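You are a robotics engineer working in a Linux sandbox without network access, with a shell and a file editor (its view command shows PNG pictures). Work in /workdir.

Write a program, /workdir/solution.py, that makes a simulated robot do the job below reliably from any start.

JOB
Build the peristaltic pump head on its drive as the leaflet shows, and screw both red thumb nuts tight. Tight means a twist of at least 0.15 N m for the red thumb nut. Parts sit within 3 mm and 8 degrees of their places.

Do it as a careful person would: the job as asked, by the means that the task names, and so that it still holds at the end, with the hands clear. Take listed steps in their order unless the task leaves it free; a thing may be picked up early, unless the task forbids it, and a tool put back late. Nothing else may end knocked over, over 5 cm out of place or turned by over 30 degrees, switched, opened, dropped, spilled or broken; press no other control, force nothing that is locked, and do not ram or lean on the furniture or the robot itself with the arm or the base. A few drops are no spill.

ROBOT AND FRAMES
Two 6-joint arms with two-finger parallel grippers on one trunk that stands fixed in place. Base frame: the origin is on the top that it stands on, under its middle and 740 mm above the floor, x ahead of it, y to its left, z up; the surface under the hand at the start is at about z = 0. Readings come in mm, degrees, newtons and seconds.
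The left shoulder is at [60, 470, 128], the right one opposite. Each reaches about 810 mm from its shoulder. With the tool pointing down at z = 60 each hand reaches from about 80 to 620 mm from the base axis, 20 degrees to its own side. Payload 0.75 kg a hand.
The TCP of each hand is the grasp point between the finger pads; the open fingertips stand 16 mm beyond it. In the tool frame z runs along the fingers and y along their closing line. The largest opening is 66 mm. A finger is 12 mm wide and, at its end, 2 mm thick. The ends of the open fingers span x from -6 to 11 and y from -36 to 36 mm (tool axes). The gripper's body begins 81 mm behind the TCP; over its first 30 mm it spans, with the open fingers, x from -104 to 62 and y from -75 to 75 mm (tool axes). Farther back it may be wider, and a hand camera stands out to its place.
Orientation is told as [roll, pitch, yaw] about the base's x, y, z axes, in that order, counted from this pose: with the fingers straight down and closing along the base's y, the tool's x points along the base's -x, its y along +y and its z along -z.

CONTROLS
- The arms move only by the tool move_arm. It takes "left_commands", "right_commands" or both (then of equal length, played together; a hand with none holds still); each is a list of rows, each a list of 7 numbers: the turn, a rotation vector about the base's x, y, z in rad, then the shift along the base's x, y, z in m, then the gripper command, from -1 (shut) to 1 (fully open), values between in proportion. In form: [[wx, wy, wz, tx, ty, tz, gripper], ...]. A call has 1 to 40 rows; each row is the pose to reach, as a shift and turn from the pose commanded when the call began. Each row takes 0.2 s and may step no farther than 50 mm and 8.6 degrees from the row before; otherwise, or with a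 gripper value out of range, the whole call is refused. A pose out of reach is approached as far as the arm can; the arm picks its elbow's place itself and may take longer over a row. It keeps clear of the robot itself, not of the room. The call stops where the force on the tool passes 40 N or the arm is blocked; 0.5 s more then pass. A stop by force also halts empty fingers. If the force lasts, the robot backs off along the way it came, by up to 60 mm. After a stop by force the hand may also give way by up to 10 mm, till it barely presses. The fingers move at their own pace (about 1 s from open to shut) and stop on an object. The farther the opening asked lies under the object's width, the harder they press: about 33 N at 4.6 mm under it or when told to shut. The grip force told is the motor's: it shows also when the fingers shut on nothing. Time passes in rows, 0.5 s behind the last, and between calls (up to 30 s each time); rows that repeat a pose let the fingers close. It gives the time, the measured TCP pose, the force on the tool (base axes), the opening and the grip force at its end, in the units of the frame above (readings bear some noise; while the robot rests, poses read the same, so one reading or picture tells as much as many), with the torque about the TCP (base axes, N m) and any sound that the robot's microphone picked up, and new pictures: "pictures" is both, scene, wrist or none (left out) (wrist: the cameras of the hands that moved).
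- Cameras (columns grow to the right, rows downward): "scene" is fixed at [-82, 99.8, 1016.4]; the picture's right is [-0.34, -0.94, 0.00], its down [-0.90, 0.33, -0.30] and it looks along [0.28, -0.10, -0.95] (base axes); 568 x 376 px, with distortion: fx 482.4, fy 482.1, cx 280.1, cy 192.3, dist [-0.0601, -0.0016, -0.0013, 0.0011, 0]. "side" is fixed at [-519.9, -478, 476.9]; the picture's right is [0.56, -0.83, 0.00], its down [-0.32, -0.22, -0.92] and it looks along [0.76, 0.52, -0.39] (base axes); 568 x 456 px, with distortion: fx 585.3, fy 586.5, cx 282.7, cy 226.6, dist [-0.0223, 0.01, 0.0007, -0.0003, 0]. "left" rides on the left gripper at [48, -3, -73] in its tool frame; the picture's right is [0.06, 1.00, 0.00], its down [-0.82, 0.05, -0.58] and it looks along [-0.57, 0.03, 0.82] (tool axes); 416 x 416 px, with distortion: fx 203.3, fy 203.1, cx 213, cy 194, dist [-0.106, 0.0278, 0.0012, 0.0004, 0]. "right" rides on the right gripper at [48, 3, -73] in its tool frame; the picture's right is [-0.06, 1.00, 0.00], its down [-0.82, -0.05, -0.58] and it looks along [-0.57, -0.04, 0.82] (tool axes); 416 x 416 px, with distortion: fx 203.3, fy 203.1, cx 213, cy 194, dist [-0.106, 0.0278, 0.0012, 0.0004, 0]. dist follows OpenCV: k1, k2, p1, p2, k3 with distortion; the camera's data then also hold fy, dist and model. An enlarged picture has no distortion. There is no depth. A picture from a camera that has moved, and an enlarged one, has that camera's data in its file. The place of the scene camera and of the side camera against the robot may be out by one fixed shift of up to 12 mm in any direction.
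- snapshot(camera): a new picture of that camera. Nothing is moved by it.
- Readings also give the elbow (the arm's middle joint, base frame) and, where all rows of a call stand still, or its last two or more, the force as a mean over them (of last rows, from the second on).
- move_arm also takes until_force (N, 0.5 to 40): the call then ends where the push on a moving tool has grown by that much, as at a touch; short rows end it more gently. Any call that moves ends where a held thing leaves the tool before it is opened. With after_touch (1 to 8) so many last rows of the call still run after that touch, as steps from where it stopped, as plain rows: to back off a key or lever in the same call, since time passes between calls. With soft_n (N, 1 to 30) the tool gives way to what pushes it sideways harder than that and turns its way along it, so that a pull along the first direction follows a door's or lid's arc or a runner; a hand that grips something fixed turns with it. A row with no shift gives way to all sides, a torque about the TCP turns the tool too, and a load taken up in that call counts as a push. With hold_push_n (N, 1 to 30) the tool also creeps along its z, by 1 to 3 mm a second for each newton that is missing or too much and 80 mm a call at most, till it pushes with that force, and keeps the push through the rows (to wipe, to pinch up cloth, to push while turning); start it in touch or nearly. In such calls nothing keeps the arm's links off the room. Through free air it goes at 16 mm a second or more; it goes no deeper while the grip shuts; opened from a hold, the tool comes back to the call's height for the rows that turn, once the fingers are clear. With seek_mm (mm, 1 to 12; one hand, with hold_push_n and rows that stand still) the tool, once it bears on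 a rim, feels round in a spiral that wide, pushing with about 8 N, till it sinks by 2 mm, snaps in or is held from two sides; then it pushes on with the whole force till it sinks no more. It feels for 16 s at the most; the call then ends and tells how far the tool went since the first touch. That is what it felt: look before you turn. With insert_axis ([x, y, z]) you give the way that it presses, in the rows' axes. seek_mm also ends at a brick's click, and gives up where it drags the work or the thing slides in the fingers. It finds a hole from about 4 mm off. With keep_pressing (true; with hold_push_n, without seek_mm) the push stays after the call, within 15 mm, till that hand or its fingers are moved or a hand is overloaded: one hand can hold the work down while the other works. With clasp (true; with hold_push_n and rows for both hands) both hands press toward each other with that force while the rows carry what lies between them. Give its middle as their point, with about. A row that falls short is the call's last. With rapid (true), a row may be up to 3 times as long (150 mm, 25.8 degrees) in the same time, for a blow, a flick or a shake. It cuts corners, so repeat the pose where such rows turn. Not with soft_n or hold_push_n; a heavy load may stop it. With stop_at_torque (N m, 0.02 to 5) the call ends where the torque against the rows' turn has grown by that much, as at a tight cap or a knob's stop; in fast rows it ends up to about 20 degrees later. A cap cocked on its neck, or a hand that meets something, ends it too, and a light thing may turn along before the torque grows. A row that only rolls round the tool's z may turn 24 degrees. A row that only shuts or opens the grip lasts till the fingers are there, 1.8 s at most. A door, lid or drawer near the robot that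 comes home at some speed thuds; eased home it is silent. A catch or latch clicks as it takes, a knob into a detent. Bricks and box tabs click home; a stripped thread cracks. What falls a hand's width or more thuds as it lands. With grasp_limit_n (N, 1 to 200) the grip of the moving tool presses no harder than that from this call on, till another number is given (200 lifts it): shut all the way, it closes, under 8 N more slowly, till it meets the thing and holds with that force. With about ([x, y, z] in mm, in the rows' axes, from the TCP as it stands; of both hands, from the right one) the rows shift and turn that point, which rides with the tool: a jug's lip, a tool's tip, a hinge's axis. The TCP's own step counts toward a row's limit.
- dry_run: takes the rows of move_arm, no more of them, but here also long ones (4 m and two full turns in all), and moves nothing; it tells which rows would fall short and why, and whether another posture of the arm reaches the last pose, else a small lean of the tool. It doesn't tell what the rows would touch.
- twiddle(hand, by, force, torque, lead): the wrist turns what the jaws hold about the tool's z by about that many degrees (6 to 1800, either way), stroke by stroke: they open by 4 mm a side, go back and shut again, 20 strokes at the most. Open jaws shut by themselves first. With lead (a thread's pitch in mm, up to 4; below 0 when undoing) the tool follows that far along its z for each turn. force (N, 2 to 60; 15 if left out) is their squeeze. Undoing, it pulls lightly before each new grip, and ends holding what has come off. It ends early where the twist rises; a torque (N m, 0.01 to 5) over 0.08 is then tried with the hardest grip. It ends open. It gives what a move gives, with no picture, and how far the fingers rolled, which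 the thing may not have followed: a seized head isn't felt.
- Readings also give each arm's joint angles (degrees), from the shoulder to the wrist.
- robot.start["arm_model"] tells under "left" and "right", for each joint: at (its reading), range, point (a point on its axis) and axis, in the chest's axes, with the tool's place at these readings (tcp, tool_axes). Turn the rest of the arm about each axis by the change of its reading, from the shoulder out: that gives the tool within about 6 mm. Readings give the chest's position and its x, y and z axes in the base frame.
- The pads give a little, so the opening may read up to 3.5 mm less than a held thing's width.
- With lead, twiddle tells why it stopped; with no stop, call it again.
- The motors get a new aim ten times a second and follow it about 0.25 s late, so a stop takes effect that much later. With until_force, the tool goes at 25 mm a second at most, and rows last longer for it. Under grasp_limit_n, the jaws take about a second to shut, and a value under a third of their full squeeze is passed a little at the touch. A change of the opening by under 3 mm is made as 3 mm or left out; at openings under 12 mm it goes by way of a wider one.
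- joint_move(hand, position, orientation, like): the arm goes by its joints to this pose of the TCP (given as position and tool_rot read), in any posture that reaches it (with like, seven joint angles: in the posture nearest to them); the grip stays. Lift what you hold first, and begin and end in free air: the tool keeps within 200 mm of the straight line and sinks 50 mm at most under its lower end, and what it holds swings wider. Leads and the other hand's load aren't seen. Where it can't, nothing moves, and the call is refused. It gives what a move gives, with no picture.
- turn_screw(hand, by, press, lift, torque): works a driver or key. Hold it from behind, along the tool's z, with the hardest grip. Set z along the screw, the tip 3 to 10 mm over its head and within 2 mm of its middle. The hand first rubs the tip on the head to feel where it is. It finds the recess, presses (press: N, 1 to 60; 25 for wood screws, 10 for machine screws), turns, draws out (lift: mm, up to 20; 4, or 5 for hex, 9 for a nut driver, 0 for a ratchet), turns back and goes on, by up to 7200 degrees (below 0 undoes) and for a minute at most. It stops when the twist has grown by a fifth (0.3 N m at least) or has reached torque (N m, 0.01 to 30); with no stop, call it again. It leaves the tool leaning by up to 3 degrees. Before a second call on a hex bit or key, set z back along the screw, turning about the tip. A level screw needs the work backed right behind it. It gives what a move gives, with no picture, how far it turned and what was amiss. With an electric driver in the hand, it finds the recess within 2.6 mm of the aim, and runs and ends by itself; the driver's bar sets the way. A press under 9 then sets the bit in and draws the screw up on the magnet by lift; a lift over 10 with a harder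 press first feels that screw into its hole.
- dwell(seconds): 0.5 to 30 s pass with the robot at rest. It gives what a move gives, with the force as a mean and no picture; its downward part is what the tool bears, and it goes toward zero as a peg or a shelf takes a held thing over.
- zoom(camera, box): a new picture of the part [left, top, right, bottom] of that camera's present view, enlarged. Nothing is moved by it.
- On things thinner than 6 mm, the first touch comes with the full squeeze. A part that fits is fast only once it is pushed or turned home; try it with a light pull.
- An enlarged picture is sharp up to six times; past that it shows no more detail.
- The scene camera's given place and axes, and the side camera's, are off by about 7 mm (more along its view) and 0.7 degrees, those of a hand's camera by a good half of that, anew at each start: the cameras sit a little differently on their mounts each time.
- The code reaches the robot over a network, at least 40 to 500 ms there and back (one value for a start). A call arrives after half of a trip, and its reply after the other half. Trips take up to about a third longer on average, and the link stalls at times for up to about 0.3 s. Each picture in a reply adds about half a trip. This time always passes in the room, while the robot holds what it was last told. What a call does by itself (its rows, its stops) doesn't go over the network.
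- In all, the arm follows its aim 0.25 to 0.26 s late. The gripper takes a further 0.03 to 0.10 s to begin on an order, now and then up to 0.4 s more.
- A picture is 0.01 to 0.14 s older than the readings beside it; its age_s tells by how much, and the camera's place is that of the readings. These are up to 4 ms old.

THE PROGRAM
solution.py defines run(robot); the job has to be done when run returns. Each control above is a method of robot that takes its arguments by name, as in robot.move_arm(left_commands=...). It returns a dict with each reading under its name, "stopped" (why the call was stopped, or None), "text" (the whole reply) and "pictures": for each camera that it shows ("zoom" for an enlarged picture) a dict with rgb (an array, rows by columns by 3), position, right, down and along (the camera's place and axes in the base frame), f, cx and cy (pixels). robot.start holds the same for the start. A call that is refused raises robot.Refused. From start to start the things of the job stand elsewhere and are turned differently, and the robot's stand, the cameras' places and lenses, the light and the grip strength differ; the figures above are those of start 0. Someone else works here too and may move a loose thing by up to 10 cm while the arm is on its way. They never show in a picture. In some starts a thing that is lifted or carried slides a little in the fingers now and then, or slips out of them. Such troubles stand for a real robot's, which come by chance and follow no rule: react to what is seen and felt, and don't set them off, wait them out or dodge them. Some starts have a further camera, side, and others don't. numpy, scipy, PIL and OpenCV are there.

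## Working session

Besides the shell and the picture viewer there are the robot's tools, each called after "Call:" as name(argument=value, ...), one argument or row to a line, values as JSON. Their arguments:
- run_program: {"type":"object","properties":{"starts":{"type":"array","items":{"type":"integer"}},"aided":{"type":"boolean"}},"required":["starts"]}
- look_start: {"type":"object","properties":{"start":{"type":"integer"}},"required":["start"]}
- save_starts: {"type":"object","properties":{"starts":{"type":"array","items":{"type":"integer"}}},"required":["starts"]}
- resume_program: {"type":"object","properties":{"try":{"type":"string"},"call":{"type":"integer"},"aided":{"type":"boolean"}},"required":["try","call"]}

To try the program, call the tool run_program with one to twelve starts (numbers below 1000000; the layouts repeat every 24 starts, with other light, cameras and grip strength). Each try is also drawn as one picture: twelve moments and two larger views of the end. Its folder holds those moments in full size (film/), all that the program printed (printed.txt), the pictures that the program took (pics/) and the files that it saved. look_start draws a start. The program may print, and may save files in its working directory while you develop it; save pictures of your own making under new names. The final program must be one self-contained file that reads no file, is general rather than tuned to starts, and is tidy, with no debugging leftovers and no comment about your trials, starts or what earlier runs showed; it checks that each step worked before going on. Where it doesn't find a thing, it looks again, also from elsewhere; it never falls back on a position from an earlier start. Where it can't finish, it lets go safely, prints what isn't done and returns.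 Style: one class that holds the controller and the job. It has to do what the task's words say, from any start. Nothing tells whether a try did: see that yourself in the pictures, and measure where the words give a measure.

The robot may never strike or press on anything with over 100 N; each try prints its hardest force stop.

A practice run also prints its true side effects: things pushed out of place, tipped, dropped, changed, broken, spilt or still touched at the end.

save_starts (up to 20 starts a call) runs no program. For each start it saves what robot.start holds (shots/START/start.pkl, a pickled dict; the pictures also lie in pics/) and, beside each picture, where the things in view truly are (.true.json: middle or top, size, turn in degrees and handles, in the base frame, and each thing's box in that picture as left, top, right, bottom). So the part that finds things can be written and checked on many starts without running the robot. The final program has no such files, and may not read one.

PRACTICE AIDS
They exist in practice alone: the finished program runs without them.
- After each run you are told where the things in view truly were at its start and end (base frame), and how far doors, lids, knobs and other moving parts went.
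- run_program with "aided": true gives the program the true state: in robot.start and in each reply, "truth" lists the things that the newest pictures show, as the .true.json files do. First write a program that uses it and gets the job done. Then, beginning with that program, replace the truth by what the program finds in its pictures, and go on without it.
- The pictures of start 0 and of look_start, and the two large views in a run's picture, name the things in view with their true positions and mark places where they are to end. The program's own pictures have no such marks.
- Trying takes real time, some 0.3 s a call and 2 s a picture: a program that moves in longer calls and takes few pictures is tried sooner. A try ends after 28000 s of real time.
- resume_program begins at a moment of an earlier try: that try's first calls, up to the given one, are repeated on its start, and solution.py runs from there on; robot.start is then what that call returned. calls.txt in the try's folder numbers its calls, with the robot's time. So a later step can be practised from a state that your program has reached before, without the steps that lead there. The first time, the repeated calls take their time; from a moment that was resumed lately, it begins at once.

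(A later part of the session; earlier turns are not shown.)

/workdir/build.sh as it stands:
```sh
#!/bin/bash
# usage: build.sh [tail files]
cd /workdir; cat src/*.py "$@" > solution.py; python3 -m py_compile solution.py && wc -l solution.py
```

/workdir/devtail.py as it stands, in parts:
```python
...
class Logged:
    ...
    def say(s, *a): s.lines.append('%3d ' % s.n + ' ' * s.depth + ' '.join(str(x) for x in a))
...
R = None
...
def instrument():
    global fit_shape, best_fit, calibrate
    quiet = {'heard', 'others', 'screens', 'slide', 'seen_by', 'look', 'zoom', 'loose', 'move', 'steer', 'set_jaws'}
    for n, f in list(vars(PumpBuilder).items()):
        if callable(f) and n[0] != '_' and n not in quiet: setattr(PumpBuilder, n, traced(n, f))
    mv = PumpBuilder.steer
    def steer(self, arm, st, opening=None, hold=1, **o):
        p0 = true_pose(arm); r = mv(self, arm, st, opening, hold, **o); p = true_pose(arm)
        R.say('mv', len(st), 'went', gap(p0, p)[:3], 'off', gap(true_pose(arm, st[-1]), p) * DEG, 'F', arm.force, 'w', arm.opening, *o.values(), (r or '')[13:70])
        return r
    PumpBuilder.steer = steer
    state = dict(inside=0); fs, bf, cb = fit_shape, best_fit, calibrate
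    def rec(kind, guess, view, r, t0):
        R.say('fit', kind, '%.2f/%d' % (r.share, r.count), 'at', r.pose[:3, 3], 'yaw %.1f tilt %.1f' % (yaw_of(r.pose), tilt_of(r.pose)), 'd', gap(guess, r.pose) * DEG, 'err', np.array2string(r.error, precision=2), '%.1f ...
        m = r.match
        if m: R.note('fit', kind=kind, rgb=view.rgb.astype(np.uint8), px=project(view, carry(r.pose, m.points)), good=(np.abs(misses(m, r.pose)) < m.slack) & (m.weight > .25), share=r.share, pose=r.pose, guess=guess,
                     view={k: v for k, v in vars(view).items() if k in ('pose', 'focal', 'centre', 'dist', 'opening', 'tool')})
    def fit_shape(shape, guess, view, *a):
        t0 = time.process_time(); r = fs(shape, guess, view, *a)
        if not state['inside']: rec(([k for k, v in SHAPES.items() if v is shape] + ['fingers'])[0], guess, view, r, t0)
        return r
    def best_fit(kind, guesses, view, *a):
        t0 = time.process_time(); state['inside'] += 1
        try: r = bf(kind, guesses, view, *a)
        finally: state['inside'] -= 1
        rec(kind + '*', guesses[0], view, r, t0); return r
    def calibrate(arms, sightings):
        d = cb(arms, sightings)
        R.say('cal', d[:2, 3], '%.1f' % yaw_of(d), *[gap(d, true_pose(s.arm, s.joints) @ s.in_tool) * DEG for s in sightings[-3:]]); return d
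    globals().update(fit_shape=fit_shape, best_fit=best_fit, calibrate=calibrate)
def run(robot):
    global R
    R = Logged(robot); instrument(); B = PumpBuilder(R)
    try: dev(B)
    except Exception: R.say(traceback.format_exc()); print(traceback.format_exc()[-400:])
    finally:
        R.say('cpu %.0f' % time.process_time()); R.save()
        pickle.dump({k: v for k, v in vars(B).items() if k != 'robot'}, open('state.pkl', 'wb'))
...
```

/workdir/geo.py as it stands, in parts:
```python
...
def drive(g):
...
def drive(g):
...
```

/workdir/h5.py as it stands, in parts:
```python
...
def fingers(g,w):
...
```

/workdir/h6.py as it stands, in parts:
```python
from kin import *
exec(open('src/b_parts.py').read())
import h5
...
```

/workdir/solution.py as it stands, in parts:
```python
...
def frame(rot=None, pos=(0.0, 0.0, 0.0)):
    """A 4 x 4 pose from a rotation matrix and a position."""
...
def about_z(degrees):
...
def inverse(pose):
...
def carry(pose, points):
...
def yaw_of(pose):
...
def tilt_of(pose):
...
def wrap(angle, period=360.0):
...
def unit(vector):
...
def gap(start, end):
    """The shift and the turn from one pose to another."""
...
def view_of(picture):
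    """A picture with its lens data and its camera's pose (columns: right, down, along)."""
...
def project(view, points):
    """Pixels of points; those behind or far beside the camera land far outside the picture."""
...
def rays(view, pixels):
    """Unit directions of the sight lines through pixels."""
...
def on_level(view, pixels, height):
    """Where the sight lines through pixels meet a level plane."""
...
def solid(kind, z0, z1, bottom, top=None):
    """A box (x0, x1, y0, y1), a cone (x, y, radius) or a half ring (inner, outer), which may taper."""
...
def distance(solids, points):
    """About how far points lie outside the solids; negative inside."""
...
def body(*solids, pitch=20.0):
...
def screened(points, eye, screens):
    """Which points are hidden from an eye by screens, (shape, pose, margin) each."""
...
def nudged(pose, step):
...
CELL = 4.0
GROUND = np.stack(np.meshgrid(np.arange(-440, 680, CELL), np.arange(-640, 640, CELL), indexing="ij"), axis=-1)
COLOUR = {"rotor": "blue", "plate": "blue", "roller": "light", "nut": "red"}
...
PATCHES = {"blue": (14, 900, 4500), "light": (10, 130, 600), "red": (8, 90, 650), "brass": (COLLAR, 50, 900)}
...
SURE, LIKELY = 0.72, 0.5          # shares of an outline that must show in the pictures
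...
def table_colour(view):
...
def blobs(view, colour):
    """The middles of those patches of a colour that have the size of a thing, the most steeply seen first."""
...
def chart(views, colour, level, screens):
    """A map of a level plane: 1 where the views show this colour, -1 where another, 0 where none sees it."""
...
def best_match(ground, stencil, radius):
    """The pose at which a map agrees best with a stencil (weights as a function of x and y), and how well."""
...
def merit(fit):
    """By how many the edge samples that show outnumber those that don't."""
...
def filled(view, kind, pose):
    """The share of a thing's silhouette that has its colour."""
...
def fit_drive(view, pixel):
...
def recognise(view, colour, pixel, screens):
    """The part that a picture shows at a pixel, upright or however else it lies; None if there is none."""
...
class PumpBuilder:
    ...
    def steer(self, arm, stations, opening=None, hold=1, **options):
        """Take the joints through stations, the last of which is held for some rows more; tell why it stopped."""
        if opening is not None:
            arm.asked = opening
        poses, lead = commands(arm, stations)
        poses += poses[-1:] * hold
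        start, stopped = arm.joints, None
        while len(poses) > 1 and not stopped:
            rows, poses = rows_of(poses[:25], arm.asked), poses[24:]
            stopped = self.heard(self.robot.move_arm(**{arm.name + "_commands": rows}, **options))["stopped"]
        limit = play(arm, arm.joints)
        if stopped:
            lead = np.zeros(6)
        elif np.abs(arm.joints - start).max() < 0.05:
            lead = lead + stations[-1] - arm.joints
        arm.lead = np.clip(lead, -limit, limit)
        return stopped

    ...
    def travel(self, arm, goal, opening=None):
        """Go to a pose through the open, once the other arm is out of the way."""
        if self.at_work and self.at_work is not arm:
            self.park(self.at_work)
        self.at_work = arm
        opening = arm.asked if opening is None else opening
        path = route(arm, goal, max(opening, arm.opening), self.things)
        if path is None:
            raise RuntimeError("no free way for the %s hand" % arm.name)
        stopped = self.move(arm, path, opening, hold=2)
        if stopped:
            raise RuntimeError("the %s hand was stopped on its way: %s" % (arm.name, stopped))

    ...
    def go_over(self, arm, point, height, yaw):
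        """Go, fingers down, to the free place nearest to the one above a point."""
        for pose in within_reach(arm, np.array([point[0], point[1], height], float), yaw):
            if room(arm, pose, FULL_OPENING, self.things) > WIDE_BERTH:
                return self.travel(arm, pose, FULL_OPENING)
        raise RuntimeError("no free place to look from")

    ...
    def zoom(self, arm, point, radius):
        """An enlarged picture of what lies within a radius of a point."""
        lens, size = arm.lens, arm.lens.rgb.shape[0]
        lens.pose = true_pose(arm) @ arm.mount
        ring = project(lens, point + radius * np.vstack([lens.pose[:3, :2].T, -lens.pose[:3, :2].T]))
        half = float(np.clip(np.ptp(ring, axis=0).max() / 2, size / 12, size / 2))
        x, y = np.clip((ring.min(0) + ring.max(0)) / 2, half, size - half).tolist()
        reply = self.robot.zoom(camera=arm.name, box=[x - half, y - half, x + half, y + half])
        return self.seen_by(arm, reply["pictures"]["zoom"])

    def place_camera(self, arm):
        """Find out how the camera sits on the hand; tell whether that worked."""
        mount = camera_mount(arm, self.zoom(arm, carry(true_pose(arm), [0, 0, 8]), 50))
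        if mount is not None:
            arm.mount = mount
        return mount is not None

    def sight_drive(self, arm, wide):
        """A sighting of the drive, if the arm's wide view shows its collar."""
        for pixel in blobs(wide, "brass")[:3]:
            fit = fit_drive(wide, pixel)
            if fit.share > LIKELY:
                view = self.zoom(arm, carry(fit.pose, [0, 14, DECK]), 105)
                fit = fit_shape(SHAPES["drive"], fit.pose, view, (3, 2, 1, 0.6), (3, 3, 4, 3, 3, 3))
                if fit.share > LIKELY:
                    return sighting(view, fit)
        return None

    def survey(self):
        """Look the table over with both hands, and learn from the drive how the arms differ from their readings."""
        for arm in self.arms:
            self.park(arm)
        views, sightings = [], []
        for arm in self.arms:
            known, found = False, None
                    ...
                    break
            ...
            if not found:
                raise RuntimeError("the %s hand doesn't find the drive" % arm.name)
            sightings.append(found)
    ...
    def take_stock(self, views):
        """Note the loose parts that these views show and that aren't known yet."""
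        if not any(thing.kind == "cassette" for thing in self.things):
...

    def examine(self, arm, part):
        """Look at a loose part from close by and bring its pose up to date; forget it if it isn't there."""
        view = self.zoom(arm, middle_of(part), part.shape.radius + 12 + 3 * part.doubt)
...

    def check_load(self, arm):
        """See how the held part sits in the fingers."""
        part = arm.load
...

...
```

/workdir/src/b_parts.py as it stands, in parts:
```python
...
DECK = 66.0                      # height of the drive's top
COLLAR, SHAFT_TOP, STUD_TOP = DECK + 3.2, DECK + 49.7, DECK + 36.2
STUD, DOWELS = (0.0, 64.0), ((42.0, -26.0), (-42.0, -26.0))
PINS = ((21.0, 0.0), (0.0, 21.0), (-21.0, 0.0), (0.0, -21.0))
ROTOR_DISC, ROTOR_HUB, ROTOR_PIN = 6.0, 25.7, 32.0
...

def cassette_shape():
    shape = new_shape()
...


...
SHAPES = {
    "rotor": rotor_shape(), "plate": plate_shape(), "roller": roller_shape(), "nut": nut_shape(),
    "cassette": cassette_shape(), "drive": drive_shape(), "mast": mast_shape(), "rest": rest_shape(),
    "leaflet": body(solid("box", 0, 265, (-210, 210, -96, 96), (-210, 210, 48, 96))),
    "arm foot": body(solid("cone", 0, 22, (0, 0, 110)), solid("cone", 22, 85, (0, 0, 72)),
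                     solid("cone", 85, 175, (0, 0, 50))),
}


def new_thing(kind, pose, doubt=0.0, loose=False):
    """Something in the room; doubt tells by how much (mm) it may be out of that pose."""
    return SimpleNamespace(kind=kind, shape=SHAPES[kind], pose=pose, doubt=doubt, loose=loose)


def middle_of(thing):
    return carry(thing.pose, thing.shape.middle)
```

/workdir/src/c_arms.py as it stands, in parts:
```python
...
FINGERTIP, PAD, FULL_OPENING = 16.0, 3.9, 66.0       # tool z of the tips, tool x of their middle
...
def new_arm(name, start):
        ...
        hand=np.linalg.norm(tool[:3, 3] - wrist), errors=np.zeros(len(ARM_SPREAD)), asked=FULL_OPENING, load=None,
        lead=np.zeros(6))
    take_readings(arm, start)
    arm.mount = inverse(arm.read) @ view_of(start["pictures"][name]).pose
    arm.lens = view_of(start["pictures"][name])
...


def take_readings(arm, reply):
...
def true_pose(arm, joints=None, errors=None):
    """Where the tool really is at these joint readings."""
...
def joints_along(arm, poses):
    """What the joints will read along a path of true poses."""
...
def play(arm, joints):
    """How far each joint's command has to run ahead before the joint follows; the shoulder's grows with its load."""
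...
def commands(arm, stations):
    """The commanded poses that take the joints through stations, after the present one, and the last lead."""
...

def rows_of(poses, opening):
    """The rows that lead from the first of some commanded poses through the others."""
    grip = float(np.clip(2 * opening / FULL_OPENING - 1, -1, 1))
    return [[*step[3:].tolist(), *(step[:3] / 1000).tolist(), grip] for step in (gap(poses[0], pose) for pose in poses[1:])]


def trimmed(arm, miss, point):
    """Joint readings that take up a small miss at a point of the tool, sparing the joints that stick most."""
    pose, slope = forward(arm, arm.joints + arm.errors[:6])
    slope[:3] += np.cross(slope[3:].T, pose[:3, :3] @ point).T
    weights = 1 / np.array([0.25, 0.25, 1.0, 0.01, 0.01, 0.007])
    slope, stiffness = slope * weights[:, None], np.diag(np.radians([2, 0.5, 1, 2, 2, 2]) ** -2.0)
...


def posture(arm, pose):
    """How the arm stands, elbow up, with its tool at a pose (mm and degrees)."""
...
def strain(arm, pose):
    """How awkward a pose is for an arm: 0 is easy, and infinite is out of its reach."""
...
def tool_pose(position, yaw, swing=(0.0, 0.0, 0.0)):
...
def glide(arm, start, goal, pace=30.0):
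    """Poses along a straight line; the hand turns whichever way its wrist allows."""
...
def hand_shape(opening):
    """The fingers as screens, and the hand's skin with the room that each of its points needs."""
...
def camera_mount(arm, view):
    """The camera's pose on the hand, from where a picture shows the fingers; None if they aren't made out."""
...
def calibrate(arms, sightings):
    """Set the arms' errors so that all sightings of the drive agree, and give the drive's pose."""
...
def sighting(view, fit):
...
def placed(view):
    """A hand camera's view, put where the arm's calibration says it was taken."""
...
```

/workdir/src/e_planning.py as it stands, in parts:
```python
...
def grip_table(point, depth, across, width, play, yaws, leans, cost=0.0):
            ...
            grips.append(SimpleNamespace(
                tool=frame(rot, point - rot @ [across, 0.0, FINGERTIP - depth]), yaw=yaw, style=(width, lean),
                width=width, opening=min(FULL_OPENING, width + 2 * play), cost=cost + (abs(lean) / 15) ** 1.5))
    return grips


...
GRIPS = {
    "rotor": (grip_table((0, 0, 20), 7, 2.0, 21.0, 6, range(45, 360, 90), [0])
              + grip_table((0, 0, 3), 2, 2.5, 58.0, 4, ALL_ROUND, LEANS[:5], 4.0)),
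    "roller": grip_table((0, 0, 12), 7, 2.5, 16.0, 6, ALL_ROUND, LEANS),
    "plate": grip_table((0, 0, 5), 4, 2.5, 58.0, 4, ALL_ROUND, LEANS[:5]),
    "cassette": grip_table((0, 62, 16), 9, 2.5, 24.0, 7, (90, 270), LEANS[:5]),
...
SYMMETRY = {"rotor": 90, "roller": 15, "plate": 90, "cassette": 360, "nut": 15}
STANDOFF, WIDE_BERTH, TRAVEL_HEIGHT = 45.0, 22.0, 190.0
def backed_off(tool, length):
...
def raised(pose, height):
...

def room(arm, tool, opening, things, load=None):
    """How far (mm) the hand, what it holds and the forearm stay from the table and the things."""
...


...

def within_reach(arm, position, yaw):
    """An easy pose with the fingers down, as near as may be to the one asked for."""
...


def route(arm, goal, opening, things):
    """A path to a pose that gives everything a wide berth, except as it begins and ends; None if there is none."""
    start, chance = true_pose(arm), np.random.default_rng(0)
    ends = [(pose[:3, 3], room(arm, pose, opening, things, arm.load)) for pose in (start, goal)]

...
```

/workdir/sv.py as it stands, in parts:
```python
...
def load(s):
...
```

```bash
cd /workdir && cp -r src /tmp/src_bak4 && python3 - <<'EOF'
p='src/c_arms.py'; s=open(p).read()
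old=s[s.index('def rows_of('):s.index('def trimmed(')]
new='''def rows_of(poses, opening):
    """The rows that lead from the first of some commanded poses through the others."""
    grip, rows, last = float(np.clip(2 * opening / FULL_OPENING - 1, -1, 1)), [], np.zeros(3)
    for pose in poses[1:]:
        shift, spin = np.split(gap(poses[0], pose), 2)
        last = min(spin, spin - 2 * np.pi * unit(spin), key=lambda way: np.linalg.norm(way - last))
        rows.append([*last.tolist(), *(shift / 1000).tolist(), grip])
    return rows


'''
s=s.replace(old,new); open(p,'w').write(s)

p='src/b_parts.py'; s=open(p).read()
s=s.replace('''    "arm foot": body(solid("cone", 0, 22, (0, 0, 110)), solid("cone", 22, 85, (0, 0, 72)),
                     solid("cone", 85, 175, (0, 0, 50))),
''','''    "arm foot": body(solid("cone", 0, 22, (0, 0, 110)), solid("cone", 22, 85, (0, 0, 72)),
                     solid("cone", 85, 175, (0, 0, 50))),
    "guard": body(solid("cone", 0, 88, (0, 0, 120))),       # round an arm's foot, where the robot may refuse to go
''')
s=s.replace('''    return SimpleNamespace(kind=kind, shape=SHAPES[kind], pose=pose, doubt=doubt, loose=loose)
''','''    return SimpleNamespace(kind=kind, shape=SHAPES[kind], pose=pose, doubt=doubt, loose=loose, barred=[])
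''')
s=s.replace('''    return carry(thing.pose, thing.shape.middle)
''','''    return carry(thing.pose, thing.shape.middle)


def lowest(shape, pose):
    return carry(pose, shape.skin)[:, 2].min()
''')
open(p,'w').write(s)

p='src/e_planning.py'; s=open(p).read()
old=s[s.index('def room('):s.index('def within_reach(')]
new='''def room(arm, tool, opening, things, load=None, floor=0.0):
    """How far (mm) the hand, what it holds and the forearm stay from the table and the things."""
    hand, stand = hand_shape(round(opening)), posture(arm, tool)
    points = [carry(tool, hand.skin), np.linspace(stand.elbow, stand.wrist, 12)]
    needs = [hand.room, np.full(12, 40.0)]
    if load:
        points.append(carry(tool @ load.in_tool, load.shape.skin))
        needs.append(np.zeros(len(load.shape.skin)))
    points, needs = np.vstack(points), np.concatenate(needs)
    least = min(WIDE_BERTH + 20, (points[:, 2] - floor - needs).min())
    for thing in things:
        near = ((points - middle_of(thing)) ** 2).sum(1) < (thing.shape.radius + thing.doubt + least + needs) ** 2
        if near.any():
            apart = distance(thing.shape.solids, carry(inverse(thing.pose), points[near]))
            least = min(least, (apart - needs[near]).min() - thing.doubt)
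    return least


def hold_cost(arm, part, pose, tool, opening, things, clear):
    """What speaks against holding a part that lies at a pose; clear tells the hand's way from there into the open."""
    stations = [tool, clear(tool, STANDOFF / 3), clear(tool, STANDOFF)]
    cost = max(strain(arm, station) for station in stations)
    if cost == np.inf or any(np.linalg.norm(gap(tool, bar) * [1, 1, 1, 60, 60, 60]) < 12 for bar in part.barred):
        return np.inf
    floor = lowest(part.shape, pose)
    least = min(room(arm, station, opening, things, floor=floor if floor < 4 else 0.0) for station in stations)
    if least < 0.5:
        return np.inf
    return cost + 12 / (least + 0.5) + max(0.0, 6 - room(arm, tool, opening, [arm.guard], floor=-50)) / 1.5


def best_put(arm, part, in_tool, opening, places, things):
    """The cost and pose of the easiest way to put a held part at one of some places, and that place."""
    grip = inverse(in_tool)
    poses = [(place @ frame(about_z(spin)), place) for place in places for spin in range(0, 360, SYMMETRY[part.kind])]
    return min([(hold_cost(arm, part, pose, pose @ grip, opening, things, raised), pose, place) for pose, place in poses]
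               + [(np.inf, None, None)], key=lambda option: option[0])


def best_transfer(arms, part, places, things, square=False):
    """The best way in which one hand can take a part and put it at one of some places; None if there is none."""
    styles, best = {}, SimpleNamespace(cost=np.inf)
    for grip in GRIPS[part.kind]:
        if not (square and grip.lean):
            styles.setdefault((grip.style, grip.yaw % SYMMETRY[part.kind]), []).append(grip)
    for grips in sorted(styles.values(), key=lambda grips: grips[0].cost):
        for arm in arms if grips[0].cost < best.cost else []:
            cost, grip = min(((grip.cost + hold_cost(arm, part, part.pose, part.pose @ grip.tool, grip.opening,
                                                     things, backed_off), grip) for grip in grips), key=lambda pair: pair[0])
            if cost < best.cost:
                cost += best_put(arm, part, inverse(grip.tool), grip.opening, places, things)[0]
                if cost < best.cost:
                    best = SimpleNamespace(arm=arm, grip=grip, cost=cost)
    return best if best.cost < np.inf else None


def free_spots(table, radius, arms, things):
    """Bare places on the table, those first that are roomy and that both hands reach."""
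    bare = cv2.distanceTransform((table > 0.4).astype(np.uint8), cv2.DIST_L2, 5)[::3, ::3] * CELL
    points = np.pad(GROUND[::3, ::3][bare > radius + 6], ((0, 0), (0, 1)), constant_values=3.0)
    free = np.min([distance(thing.shape.solids, carry(inverse(thing.pose), points)) - thing.doubt for thing in things], axis=0)
    reach = np.max([np.linalg.norm((points - arm.shoulder)[:, :2], axis=1) for arm in arms], axis=0)
    spots = []
    for index in np.argsort(np.maximum(reach - 520, 0) - np.minimum(free - radius, 50)):
        if free[index] > radius + 12 and all(np.linalg.norm(points[index] - spot) > 30 for spot in spots):
            spots.append(points[index])
            if len(spots) == 12:
                break
    return [spot * [1, 1, 0] for spot in spots]


'''
s=s.replace(old,new)
s=s.replace("yaw=yaw, style=(width, lean),\n                width=width,","yaw=yaw, lean=lean,\n                style=(width, depth, lean), width=width,")
s=s.replace('''    start, chance = true_pose(arm), np.random.default_rng(0)
''','''    start, chance, things = true_pose(arm), np.random.default_rng(0), [*things, arm.guard]
''')
open(p,'w').write(s)
p='src/c_arms.py'; s=open(p).read()
s=s.replace("        lead=np.zeros(6))\n","        lead=np.zeros(6), guard=new_thing(\"guard\", frame(None, shoulder * [1, 1, 0])))\n")
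open(p,'w').write(s)
EOF
cat > src/m_control.py <<'EOF'
# ---------------------------------------------------------------- the controller and the job

# The heights above its seat at which a part meets the pins or the shaft that it goes on, and its holes.
ENTRIES = {"rotor": (46.5, 23.0), "roller": (26.0,), "plate": (21.0, 6.5), "cassette": (36.5, 14.0), "nut": (0.0,)}
HOLES = {"plate": PINS, "cassette": (STUD, *DOWELS)}
# Where a hand goes to look the table over: x, y to its own side, and the way that its camera faces.
LOOKOUTS = [(130, 280, -90), (170, 70, -90), (240, 100, 0), (200, 0, -45), (230, 260, 0), (120, 180, 170),
            (200, 150, 90), (60, 200, -130), (330, 330, 20), (0, 260, 150)]


class PumpBuilder:
    def __init__(self, robot):
        self.robot = robot
        self.arms = [new_arm(name, robot.start) for name in ("right", "left")]
        self.mast = new_thing("mast", np.eye(4), 15.0)
        self.feet = [new_thing("arm foot", arm.guard.pose, 3.0) for arm in self.arms]
        self.things, self.mounted = [self.mast, *self.feet], []
        self.drive, self.table, self.at_work, self.last_seen = None, None, None, {}

    def others(self, *spared):
        return [thing for thing in self.things if not any(thing is one for one in spared)]

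    def loose(self, *kinds):
        return [thing for thing in self.things if thing.loose and thing.kind in kinds]

    def screens(self, *spared):
        return [(thing.shape, thing.pose, min(thing.doubt, 4.0) + 0.4) for thing in self.others(*spared)
                if thing.kind != "rest"]

    # -------- moving

    def heard(self, reply):
        for arm in self.arms:
            take_readings(arm, reply)
        return reply

    def steer(self, arm, stations, opening=None, hold=1, **options):
        """Take the joints through stations, the last of which is held for some rows more; tell why it stopped."""
        if opening is not None:
            arm.asked = opening
        poses, lead = commands(arm, stations)
        poses += poses[-1:] * hold
        start, stopped = arm.joints, None
        while len(poses) > 1 and not stopped:
            rows, poses = rows_of(poses[:37], arm.asked), poses[36:]
            stopped = self.heard(self.robot.move_arm(**{arm.name + "_commands": rows}, **options))["stopped"]
        limit = play(arm, arm.joints)
        if stopped:
            lead = np.zeros(6)
        elif np.abs(arm.joints - start).max() < 0.05:
            lead = lead + stations[-1] - arm.joints
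        arm.lead = np.clip(lead, -limit, limit)
        if arm.load and not arm.asked and arm.opening < arm.load.width - 5:
            self.lose(arm)
        return stopped

    def lose(self, arm):
        part, arm.load = arm.load, None
        self.last_seen[part.kind] = true_pose(arm)[:3, 3]
        raise RuntimeError("the %s has slipped out of the hand" % part.kind)

    def slide(self, arm, goal, pace=10.0, **options):
        return self.steer(arm, joints_along(arm, glide(arm, true_pose(arm), goal, pace)), **options)

    def set_jaws(self, arm, opening):
        self.steer(arm, [arm.joints], opening, hold=0)

    def settle(self, arm, goal, slack, points=((0.0, 0.0, FINGERTIP),)):
        """Edge up to a pose till some points of the tool are within slack (mm) of their places, sideways."""
        for _ in range(6):
            now = true_pose(arm)
            shifts, spin = carry(goal, points) - carry(now, points), gap(now, goal)[3:]
            if np.linalg.norm(shifts[:, :2], axis=1).max() < slack and abs(shifts[0, 2]) < 2 and np.linalg.norm(spin) < 0.016:
                break
            if np.abs(shifts).max() > 5 or np.linalg.norm(spin) > 0.04:
                self.slide(arm, goal, 8.0)
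            else:
                self.steer(arm, [trimmed(arm, np.concatenate([shifts.mean(0), spin]), np.mean(points, axis=0))])

    def press_on(self, arm, goal, force):
        """Move gently to a pose, unless something is in the way; tell by how much the hand stays above it."""
        for _ in range(3):
            stopped = self.slide(arm, goal, 4.0, until_force=force)
            above = true_pose(arm)[2, 3] - goal[2, 3]
            if stopped or above < 1.2:
                break
        return above

    def may_go(self, arm, poses):
        """Whether the robot would follow these poses, which it doesn't where it might meet itself."""
        rows = rows_of(commands(arm, joints_along(arm, poses))[0], arm.asked)
        return not any(key.endswith("fall short") for key in self.robot.dry_run(**{arm.name + "_commands": rows}))

    def travel(self, arm, goal, opening=None):
        """Go to a pose through the open, once the other arm is out of the way."""
        if self.at_work and self.at_work is not arm:
            self.park(self.at_work)
        self.at_work = arm
        opening = arm.asked if opening is None else opening
        path = route(arm, goal, max(opening, arm.opening), self.things)
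        if path is None:
            raise RuntimeError("no free way for the %s hand" % arm.name)
        stopped = self.steer(arm, joints_along(arm, path), opening, hold=2)
        if stopped:
            raise RuntimeError("the %s hand was stopped on its way" % arm.name)

    def park(self, arm):
        self.travel(arm, tool_pose([200, 360 * arm.side, 300], -45 * arm.side), None if arm.load else FULL_OPENING)
        self.at_work = None

    def go_over(self, arm, point, height, yaw):
        """Go, fingers down, to the free place nearest to the one above a point."""
        for pose in within_reach(arm, np.array([point[0], point[1], height], float), yaw):
            if room(arm, pose, FULL_OPENING, [*self.things, arm.guard]) > WIDE_BERTH:
                return self.travel(arm, pose, FULL_OPENING)
        raise RuntimeError("no free place to look from")

    def face(self, point, height):
        """Bring the nearer hand's camera to bear on a point, and give that arm."""
        arm = min(self.arms, key=lambda arm: np.linalg.norm(arm.shoulder - point))
        outward = unit((point - arm.shoulder) * [1, 1, 0])
        self.go_over(arm, point - 0.3 * height * outward, point[2] + height, np.degrees(np.arctan2(outward[1], outward[0])))
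        return arm

    # -------- looking

    def seen_by(self, arm, picture):
        view = view_of(picture)
        view.arm, view.joints, view.opening = arm, arm.joints, arm.opening
        placed(view)
        if arm.load:
            view.screens.append((arm.load.shape, view.tool @ arm.load.in_tool, 1.0))
        return view

    def look(self, arm):
        return self.seen_by(arm, self.robot.snapshot(camera=arm.name)["pictures"][arm.name])

    def zoom(self, arm, point, radius):
        """An enlarged picture of what lies within a radius of a point."""
        lens, size = arm.lens, arm.lens.rgb.shape[0]
        lens.pose = true_pose(arm) @ arm.mount
        ring = project(lens, point + radius * np.vstack([lens.pose[:3, :2].T, -lens.pose[:3, :2].T]))
        half = float(np.clip(np.ptp(ring, axis=0).max() / 2, size / 12, size / 2))
        x, y = np.clip((ring.min(0) + ring.max(0)) / 2, half, size - half).tolist()
        reply = self.robot.zoom(camera=arm.name, box=[x - half, y - half, x + half, y + half])
        return self.seen_by(arm, reply["pictures"]["zoom"])

    def place_camera(self, arm):
        """Find out how the camera sits on the hand; tell whether that worked."""
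        mount = camera_mount(arm, self.zoom(arm, carry(true_pose(arm), [0, 0, 8]), 50))
        if mount is not None:
            arm.mount = mount
        return mount is not None

    def sight_drive(self, arm, wide):
        """A sighting of the drive, if the arm's wide view shows its collar."""
        for pixel in blobs(wide, "brass")[:3]:
            fit = fit_drive(wide, pixel)
            if fit.share > LIKELY:
                view = self.zoom(arm, carry(fit.pose, [0, 14, DECK]), 105)
                fit = fit_shape(SHAPES["drive"], fit.pose, view, (3, 2, 1, 0.6), (3, 3, 4, 3, 3, 3))
                if fit.share > LIKELY:
                    return sighting(view, fit)
        return None

    def survey(self):
        """Look the table over with both hands, and learn from the drive how the arms differ from their readings."""
        for arm in self.arms:
            self.park(arm)
        views, sightings = [], []
        for arm in self.arms:
            known, found = False, None
            for number, (x, y, yaw) in enumerate(LOOKOUTS):
                if number >= 2 and found:
                    break
                self.go_over(arm, (x, y * arm.side), 300, yaw * arm.side)
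                known = known or self.place_camera(arm)
                views.append(self.look(arm))
                if number == 0:
                    arm.table = table_colour(views[-1])
                elif known:
                    found = self.sight_drive(arm, views[-1])
            if not found:
                raise RuntimeError("the %s hand doesn't find the drive" % arm.name)
            sightings.append(found)
            if not self.drive:
                self.drive = new_thing("drive", np.eye(4))
                self.things.append(self.drive)
            self.drive.pose = calibrate(self.arms, sightings)
            for height, yaw in ((215, -10), (190, -150)):
                self.go_over(arm, middle_of(self.drive), height, yaw * arm.side)
                view = self.zoom(arm, carry(self.drive.pose, [0, 14, DECK]), 105)
                fit = fit_shape(self.drive.shape, self.drive.pose, view, (16, 8, 4, 2, 1, 0.6), (12, 12, 8, 4, 4, 5))
                if fit.share > LIKELY:
                    sightings.append(sighting(view, fit))
                    self.drive.pose = calibrate(self.arms, sightings)
        self.map_table([placed(view) for view in views])

    def map_table(self, views):
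        for view in views:
            self.refresh(self.mast, view, 6.0)
        for arm in self.arms:
            arm.guard.pose[:2, 3] = arm.shoulder[:2] + arm.errors[6:8]
        self.table = chart(views, "table", 0.0, self.screens())
        for kind, stencil, radius, least in (("leaflet", leaflet_stencil, 290, LIKELY), ("rest", rest_stencil, 112, SURE)):
            agreement, pose = best_match(self.table, stencil, radius)
            if agreement > least:
                self.things.append(new_thing(kind, pose, 10.0 if kind == "leaflet" else 6.0))
        self.take_stock(views)

    def refresh(self, thing, view, doubt):
        """Bring the place of a thing up to date, if a wide view shows it near where it was."""
        reach = thing.doubt + 6
        fit = fit_shape(thing.shape, thing.pose, view, (reach, reach / 2, 2.6, 2.0), (reach, reach, 1.5, 0.3, 0.3, 3),
                        self.screens(thing))
        if fit.share > LIKELY and fit.count > 20:
            thing.pose, thing.doubt = fit.pose, doubt

    def take_stock(self, views):
        """Note the loose parts that these views show and that aren't known yet."""
        held = [arm.load for arm in self.arms if arm.load]
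        if not any(thing.kind == "cassette" for thing in self.things + held):
            agreement, pose = best_match(chart(views, "dark", 24.0, self.screens()), cassette_stencil, 100)
            if agreement > LIKELY:
                self.things.append(new_thing("cassette", pose, 5.0, True))
        for colour in ("blue", "red", "light"):
            patches = [(rays(view, [pixel])[0, 2], view, pixel) for view in views for pixel in blobs(view, colour)]
            for _, view, pixel in sorted(patches, key=lambda patch: patch[0]):
                place, screens = on_level(view, [pixel], PATCHES[colour][0]), self.screens(*self.loose(*COLOUR))
                twins = [thing for thing in self.things if COLOUR.get(thing.kind) == colour
                         and np.linalg.norm(middle_of(thing) - place) < thing.shape.radius + 2 * thing.doubt]
                if not twins and not screened(place, view.pose[:3, 3], screens + view.screens[2:])[0]:
                    fit = recognise(view, colour, pixel, screens)
                    if fit:
                        self.things.append(new_thing(fit.kind, fit.pose, 5.0, True))
                        self.things[-1].share = fit.share

    def review(self, arm, point, *spared):
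        """Bring what lies round a point up to date."""
        view = self.look(arm)
        for thing in self.others(*spared, *self.mounted):
            if thing.shape.edges and thing is not self.drive \
                    and distance(thing.shape.solids, carry(inverse(thing.pose), point)) < 70:
                self.refresh(thing, view, 1.5)
        self.take_stock([view])

    def examine(self, arm, part):
        """Look at a loose part from close by and bring its pose up to date; forget it if it isn't there."""
        view = self.zoom(arm, middle_of(part), part.shape.radius + 14 + 3 * part.doubt)
        screens = [(thing.shape, thing.pose, 0.5) for thing in self.others(part) if not thing.loose]
        upright = tilt_of(part.pose) < 5
        guess = frame(about_z(yaw_of(part.pose)), part.pose[:3, 3]) if upright else part.pose
        spread = (8, 8, 4, 1.5, 1.5, 8) if upright else (8, 8, 4, 6, 6, 8)
        fit = best_fit(part.kind, [guess], view, 5 + 2 * part.doubt, spread, screens)
        if part.kind in COLOUR and not (upright and fit.share > SURE and filled(view, part.kind, fit.pose) > 0.6):
            near = [pixel for pixel in blobs(view, COLOUR[part.kind])
                    if np.linalg.norm(on_level(view, [pixel], middle_of(part)[2]) - middle_of(part)) < 35]
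            other = recognise(view, COLOUR[part.kind], near[0], screens) if near else None
            if other and other.merit > merit(fit):
                fit, part.kind, part.shape = other, other.kind, SHAPES[other.kind]
        if fit.share < LIKELY:
            self.things, self.last_seen[part.kind] = self.others(part), middle_of(part)
            return False
        part.pose, part.doubt = fit.pose, 0.0
        return True

    def find(self, kind):
        """The likeliest loose part of a kind; if none is known, the hands go looking for one."""
        if not self.loose(kind) and kind in self.last_seen:
            self.take_stock([self.look(self.face(self.last_seen.pop(kind) * [1, 1, 0], 240))])
        for arm in sorted(self.arms, key=lambda arm: arm is not self.at_work):
            for x, y, yaw in LOOKOUTS[:2]:
                if not self.loose(kind):
                    self.go_over(arm, (x, y * arm.side), 300, yaw * arm.side)
                    self.take_stock([self.look(arm)])
        for arm in sorted(self.arms, key=lambda arm: arm is not self.at_work):
            for x, y, yaw in LOOKOUTS[2:]:
                if not self.loose(kind):
                    self.go_over(arm, (x, y * arm.side), 240, yaw * arm.side)
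                    self.take_stock([self.look(arm)])
        if not self.loose(kind):
            raise LookupError("no %s is to be seen" % kind)
        return min(self.loose(kind), key=lambda part: (len(part.barred) > 8, part.doubt > 0 and tilt_of(part.pose) > 45))

    def check_load(self, arm):
        """See how the held part sits in the fingers."""
        part = arm.load
        view = self.zoom(arm, carry(true_pose(arm) @ part.in_tool, part.shape.middle), part.shape.radius + 10)
        view.pose, view.screens = arm.mount, [(finger, np.eye(4), margin) for finger, _, margin in view.screens[:2]]
        fit = fit_shape(part.shape, part.in_tool, view, (4, 2, 1, 0.6), (3, 0.5, 2, 1, 3, 3))
        if fit.share < SURE:
            guesses = [nudged(part.in_tool, np.array([x, 0, z, 0, tip, 0])) for x, z in ((0, 0), (0, 5), (5, 0), (-5, 0))
                       for tip in (0.0, 0.25, -0.25)]
            fit = max(fit, best_fit(part.kind, guesses, view, 7.0, (5, 0.5, 5, 1, 10, 6)), key=merit)
        if fit.share < LIKELY:
            raise RuntimeError("the %s isn't made out in the fingers" % part.kind)
        part.in_tool = fit.pose

    def check_base(self, arm, base):
        """See where the drive, with all that is on it, is from here; and the rotor, if that is the base."""
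        view = self.zoom(arm, carry(self.drive.pose, [0, 14, DECK]), 90)
        fit = fit_shape(self.drive.shape, self.drive.pose, view, (5, 2.5, 1, 0.6), (3, 3, 1.5, 0.5, 0.5, 2),
                        self.screens(self.drive))
        if fit.share < LIKELY:
            raise RuntimeError("the drive isn't where it was")
        shift = fit.pose @ inverse(self.drive.pose)
        for thing in [self.drive, *self.mounted]:
            thing.pose = shift @ thing.pose
        if base is not self.drive:
            fit = fit_shape(base.shape, base.pose, self.zoom(arm, middle_of(base), 42), (2, 1, 0.6),
                            (1, 1, 0.5, 0.5, 0.5, 2), self.screens(base))
            if fit.share > LIKELY and fit.count > 60:
                base.pose = fit.pose

    # -------- handling parts

    def stages(self, part, seats):
        """Places on the table to set a part down at, from where a hand can bring it to one of the seats."""
        things, places = self.others(part), []
        for spot in free_spots(self.table, part.shape.radius, self.arms, things):
            for yaw in range(0, SYMMETRY[part.kind], 30):
                place = frame(about_z(yaw), spot - about_z(yaw) @ part.shape.middle * [1, 1, 0])
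                onward = best_transfer(self.arms, new_thing(part.kind, place), seats, things, part.kind == "nut")
                if onward:
                    places.append((onward.cost, place))
        cheapest = min([cost for cost, _ in places], default=0.0)
        return [place for cost, place in places if cost < cheapest + 4]

    def fetch(self, kind, seats):
        """Take one step toward having a part of this kind in a hand."""
        part = self.find(kind)
        way = None
        if not part.doubt or tilt_of(part.pose) < 5:
            way = best_transfer(self.arms, part, seats, self.others(part), kind == "nut")
            if not way or way.cost > 14:
                way = best_transfer(self.arms, part, self.stages(part, seats), self.others(part)) or way
        if way:
            self.take(way.arm, part, way.grip)
        elif part.doubt:
            arm = self.face(middle_of(part), 90)
            if self.examine(arm, part):
                self.review(arm, middle_of(part), part)
        else:
            raise LookupError("no hand can get hold of the %s" % kind)

    def take(self, arm, part, grip):
        """Pick a part up, unless a close look shows that it has to be done otherwise."""
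        expected, kind = part.pose @ grip.tool, part.kind
        self.travel(arm, backed_off(expected, STANDOFF), grip.opening)
        found = self.examine(arm, part)
        self.review(arm, middle_of(part), part)
        tool = part.pose @ grip.tool
        change = gap(expected, tool)
        if not found or part.kind != kind or np.linalg.norm(change[:3]) > 18 or np.linalg.norm(change[3:]) > 0.25 \
                or hold_cost(arm, part, part.pose, tool, grip.opening, self.others(part), backed_off) == np.inf:
            return
        if not self.may_go(arm, [backed_off(tool, length) for length in (24, 12, 0, -2)]):
            part.barred.append(tool)
            return
        self.settle(arm, backed_off(tool, 24), 1.0)
        if self.press_on(arm, tool, 14) < 2.5:
            self.settle(arm, tool, 1.5)
            in_tool = inverse(true_pose(arm)) @ part.pose
            self.set_jaws(arm, 0.0)
            if abs(arm.opening + 1.5 - grip.width) < 3:
                in_tool[1, 3] -= carry(in_tool @ grip.tool, [0, 0, 10])[1]
                part.in_tool, part.width, part.opening, part.barred = in_tool, grip.width, grip.opening, []
                arm.load, self.things = part, self.others(part)
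                self.slide(arm, raised(tool, STANDOFF if lowest(part.shape, part.pose) > DECK else 30))
                self.check_load(arm)
                return
            self.set_jaws(arm, grip.opening)
        part.barred.append(tool)
        part.doubt = 3.0
        self.slide(arm, backed_off(tool, STANDOFF))

    def let_go(self, arm):
        part, arm.load = arm.load, None
        part.pose, part.doubt = true_pose(arm) @ part.in_tool, 2.0
        self.things.append(part)
        self.set_jaws(arm, part.opening)
        self.slide(arm, raised(true_pose(arm), STANDOFF), hold=2)

    def set_down(self, arm, places):
        """Put the held part on the table."""
        part = arm.load
        pose = best_put(arm, part, part.in_tool, part.opening, places, self.things)[1]
        if pose is None:
            raise RuntimeError("no place to set the %s down" % part.kind)
        self.travel(arm, raised(pose, STANDOFF) @ inverse(part.in_tool))
        self.check_load(arm)
        goal = pose @ inverse(part.in_tool)
        self.settle(arm, raised(goal, 12), 2.0)
        self.press_on(arm, raised(goal, -12), 10)
        self.let_go(arm)

    def line_up(self, arm, base, seat, height):
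        """Hold the part at a height above its seat on the base, by sight; give the tool's pose for the seat."""
        part, goal = arm.load, None
        for _ in range(3):
            self.check_load(arm)
            self.check_base(arm, base)
            spin, step = yaw_of(inverse(base.pose @ seat) @ true_pose(arm) @ part.in_tool), SYMMETRY[part.kind]
            last = goal
            goal = base.pose @ seat @ frame(about_z(spin if step < 90 else spin - wrap(spin, step))) @ inverse(part.in_tool)
            self.settle(arm, raised(goal, height), 0.6, holes_of(part))
            if last is not None and np.abs(carry(goal, holes_of(part)) - carry(last, holes_of(part))).max() < 1.0:
                break
        return goal

    def insert(self, arm, goal):
        """Lower the held part over its pins, lining it up before each entry; tell whether it went home."""
        entries = ENTRIES[arm.load.kind]
        for entry, following in zip(entries, [*entries[1:], -4.0]):
            self.settle(arm, raised(goal, entry + 3), 0.7, holes_of(arm.load))
            for height in (entry - 6, following + 3):
                if self.press_on(arm, raised(goal, height), 18) > 3.0:
                    return False
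        return True

    def seated(self, arm, part, seat):
        """See where a part has come to rest after it was let go; tell whether that is its seat."""
        view = self.zoom(arm, carry(seat, part.shape.middle), part.shape.radius + 14)
        step, spin = SYMMETRY[part.kind], yaw_of(inverse(seat) @ part.pose)
        seat, screens = seat @ frame(about_z(spin - wrap(spin, step))), self.screens(part)
        fit = max((fit_shape(part.shape, raised(seat, height), view, (3, 2, 1, 0.6), (2, 2, 3, 2, 2, 3), screens)
                   for height in np.arange(0, ENTRIES[part.kind][0] + 6, 5)), key=merit)
        if fit.share < LIKELY:
            self.things, self.last_seen[part.kind] = self.others(part), seat[:3, 3]
            return False
        part.pose, part.doubt = fit.pose, 0.0
        miss = gap(seat, fit.pose)
        return np.linalg.norm(miss[:3]) < 2.0 and np.linalg.norm(miss[3:5]) < 0.06

    def mount(self, arm, base, seats):
        """Put the held part on one of the seats, or else on the table; give that seat once the part is on it."""
        part, places = arm.load, [base.pose @ seat for seat in seats]
        cost, pose, place = best_put(arm, part, part.in_tool, part.opening, places, self.things)
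        if cost > 14 or (part.kind == "nut" and tilt_of(part.in_tool) < 174):
            return self.set_down(arm, self.stages(part, places))
        seat, entry = next(seat for seat, one in zip(seats, places) if one is place), ENTRIES[part.kind][0]
        self.travel(arm, raised(pose, entry + 14) @ inverse(part.in_tool))
        for _ in range(4):
            goal = self.line_up(arm, base, seat, entry + 4)
            if part.kind == "nut":
                return self.screw_on(arm, goal, seat)
            if self.insert(arm, goal):
                break
            self.slide(arm, raised(goal, entry + 8), 6.0)
        else:
            return self.set_down(arm, self.stages(part, places))
        self.let_go(arm)
        if self.seated(arm, part, base.pose @ seat):
            part.loose = False
            self.mounted.append(part)
            return seat
        return None

    def screw_on(self, arm, goal, seat):
        raise LookupError("nut")

    def fit_part(self, kind):
        """Fit one part of a kind, starting over after each setback."""
        base = self.mounted[0] if kind in ("roller", "plate") else self.drive
        seats = [seat for seat in (frame(None, offset) for offset in SEATS[kind])
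                 if not any(part.kind == kind and np.linalg.norm((part.pose - base.pose @ seat)[:2, 3]) < 5
                            for part in self.mounted)]
        for _ in range(24):
            arm = next((arm for arm in self.arms if arm.load), None)
            try:
                if not arm:
                    self.fetch(kind, [base.pose @ seat for seat in seats])
                elif self.mount(arm, base, seats) is not None:
                    return
            except RuntimeError as trouble:
                print(trouble)
        raise LookupError("the %s doesn't go on" % kind)

    def build(self):
        if not self.drive:
            self.survey()
        for kind in ORDER[len(self.mounted):]:
            self.fit_part(kind)


def holes_of(part):
    """Where the mouths of a held part's holes are, in the tool's frame."""
    return carry(part.in_tool, [(*hole, 0.0) for hole in HOLES.get(part.kind, [(0, 0)])])


ORDER = ["rotor", "roller", "roller", "roller", "roller", "plate", "cassette", "nut", "nut"]
SEATS = {"rotor": [(0, 0, COLLAR)], "roller": [(*pin, ROTOR_DISC) for pin in PINS], "plate": [(0, 0, ROTOR_HUB)],
         "cassette": [(0, 0, DECK)], "nut": [(0, 0, SHAFT_TOP), (*STUD, STUD_TOP)]}
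EOF
python3 - <<'EOF'
p='/workdir/devtail.py'; s=open(p).read()
s=s.replace("quiet = {'heard',","quiet = {'refresh', 'heard',")
s=s.replace("    mv = PumpBuilder.steer\n","""    fp = PumpBuilder.fit_part
    def fit_part(self, kind): checkpoint(self); return fp(self, kind)
    PumpBuilder.fit_part = fit_part
    so = PumpBuilder.screw_on
    def screw_on(self, arm, goal, seat): checkpoint(self, (arm.name, goal, seat)); return so(self, arm, goal, seat)
    PumpBuilder.screw_on = screw_on
    mv = PumpBuilder.steer
""")
s=s.replace("def run(robot):","""def checkpoint(B, extra=None):
    R.say('CHECKPOINT', R.n + BASE_CALL); pickle.dump(({k: v for k, v in vars(B).items() if k != 'robot'}, extra), open('ckpt_%d.pkl' % (R.n + BASE_CALL), 'wb'))
def restore(B, path):
    global BASE_CALL
    d, extra = pickle.load(open(path, 'rb')); vars(B).update(d); BASE_CALL = int(path.split('_')[-1][:-4])
    for t in B.things + [a.load for a in B.arms if a.load]: t.shape = SHAPES[t.kind]
    return extra
BASE_CALL = 0
def run(robot):""")
s=s.replace("R = Logged(robot); instrument(); B = PumpBuilder(R)","R = Logged(robot); instrument(); B = PumpBuilder.__new__(PumpBuilder) if 'RESUME' in globals() else PumpBuilder(R); B.robot = R")
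s=s.replace("print(traceback.format_exc()[-400:])","print(traceback.format_exc()[-200:])")
open(p,'w').write(s)
EOF
./build.sh devtail.py; export OMP_NUM_THREADS=1; python3 -m pyflakes solution.py 2>/dev/null | head
```

```text
1677 solution.py
```

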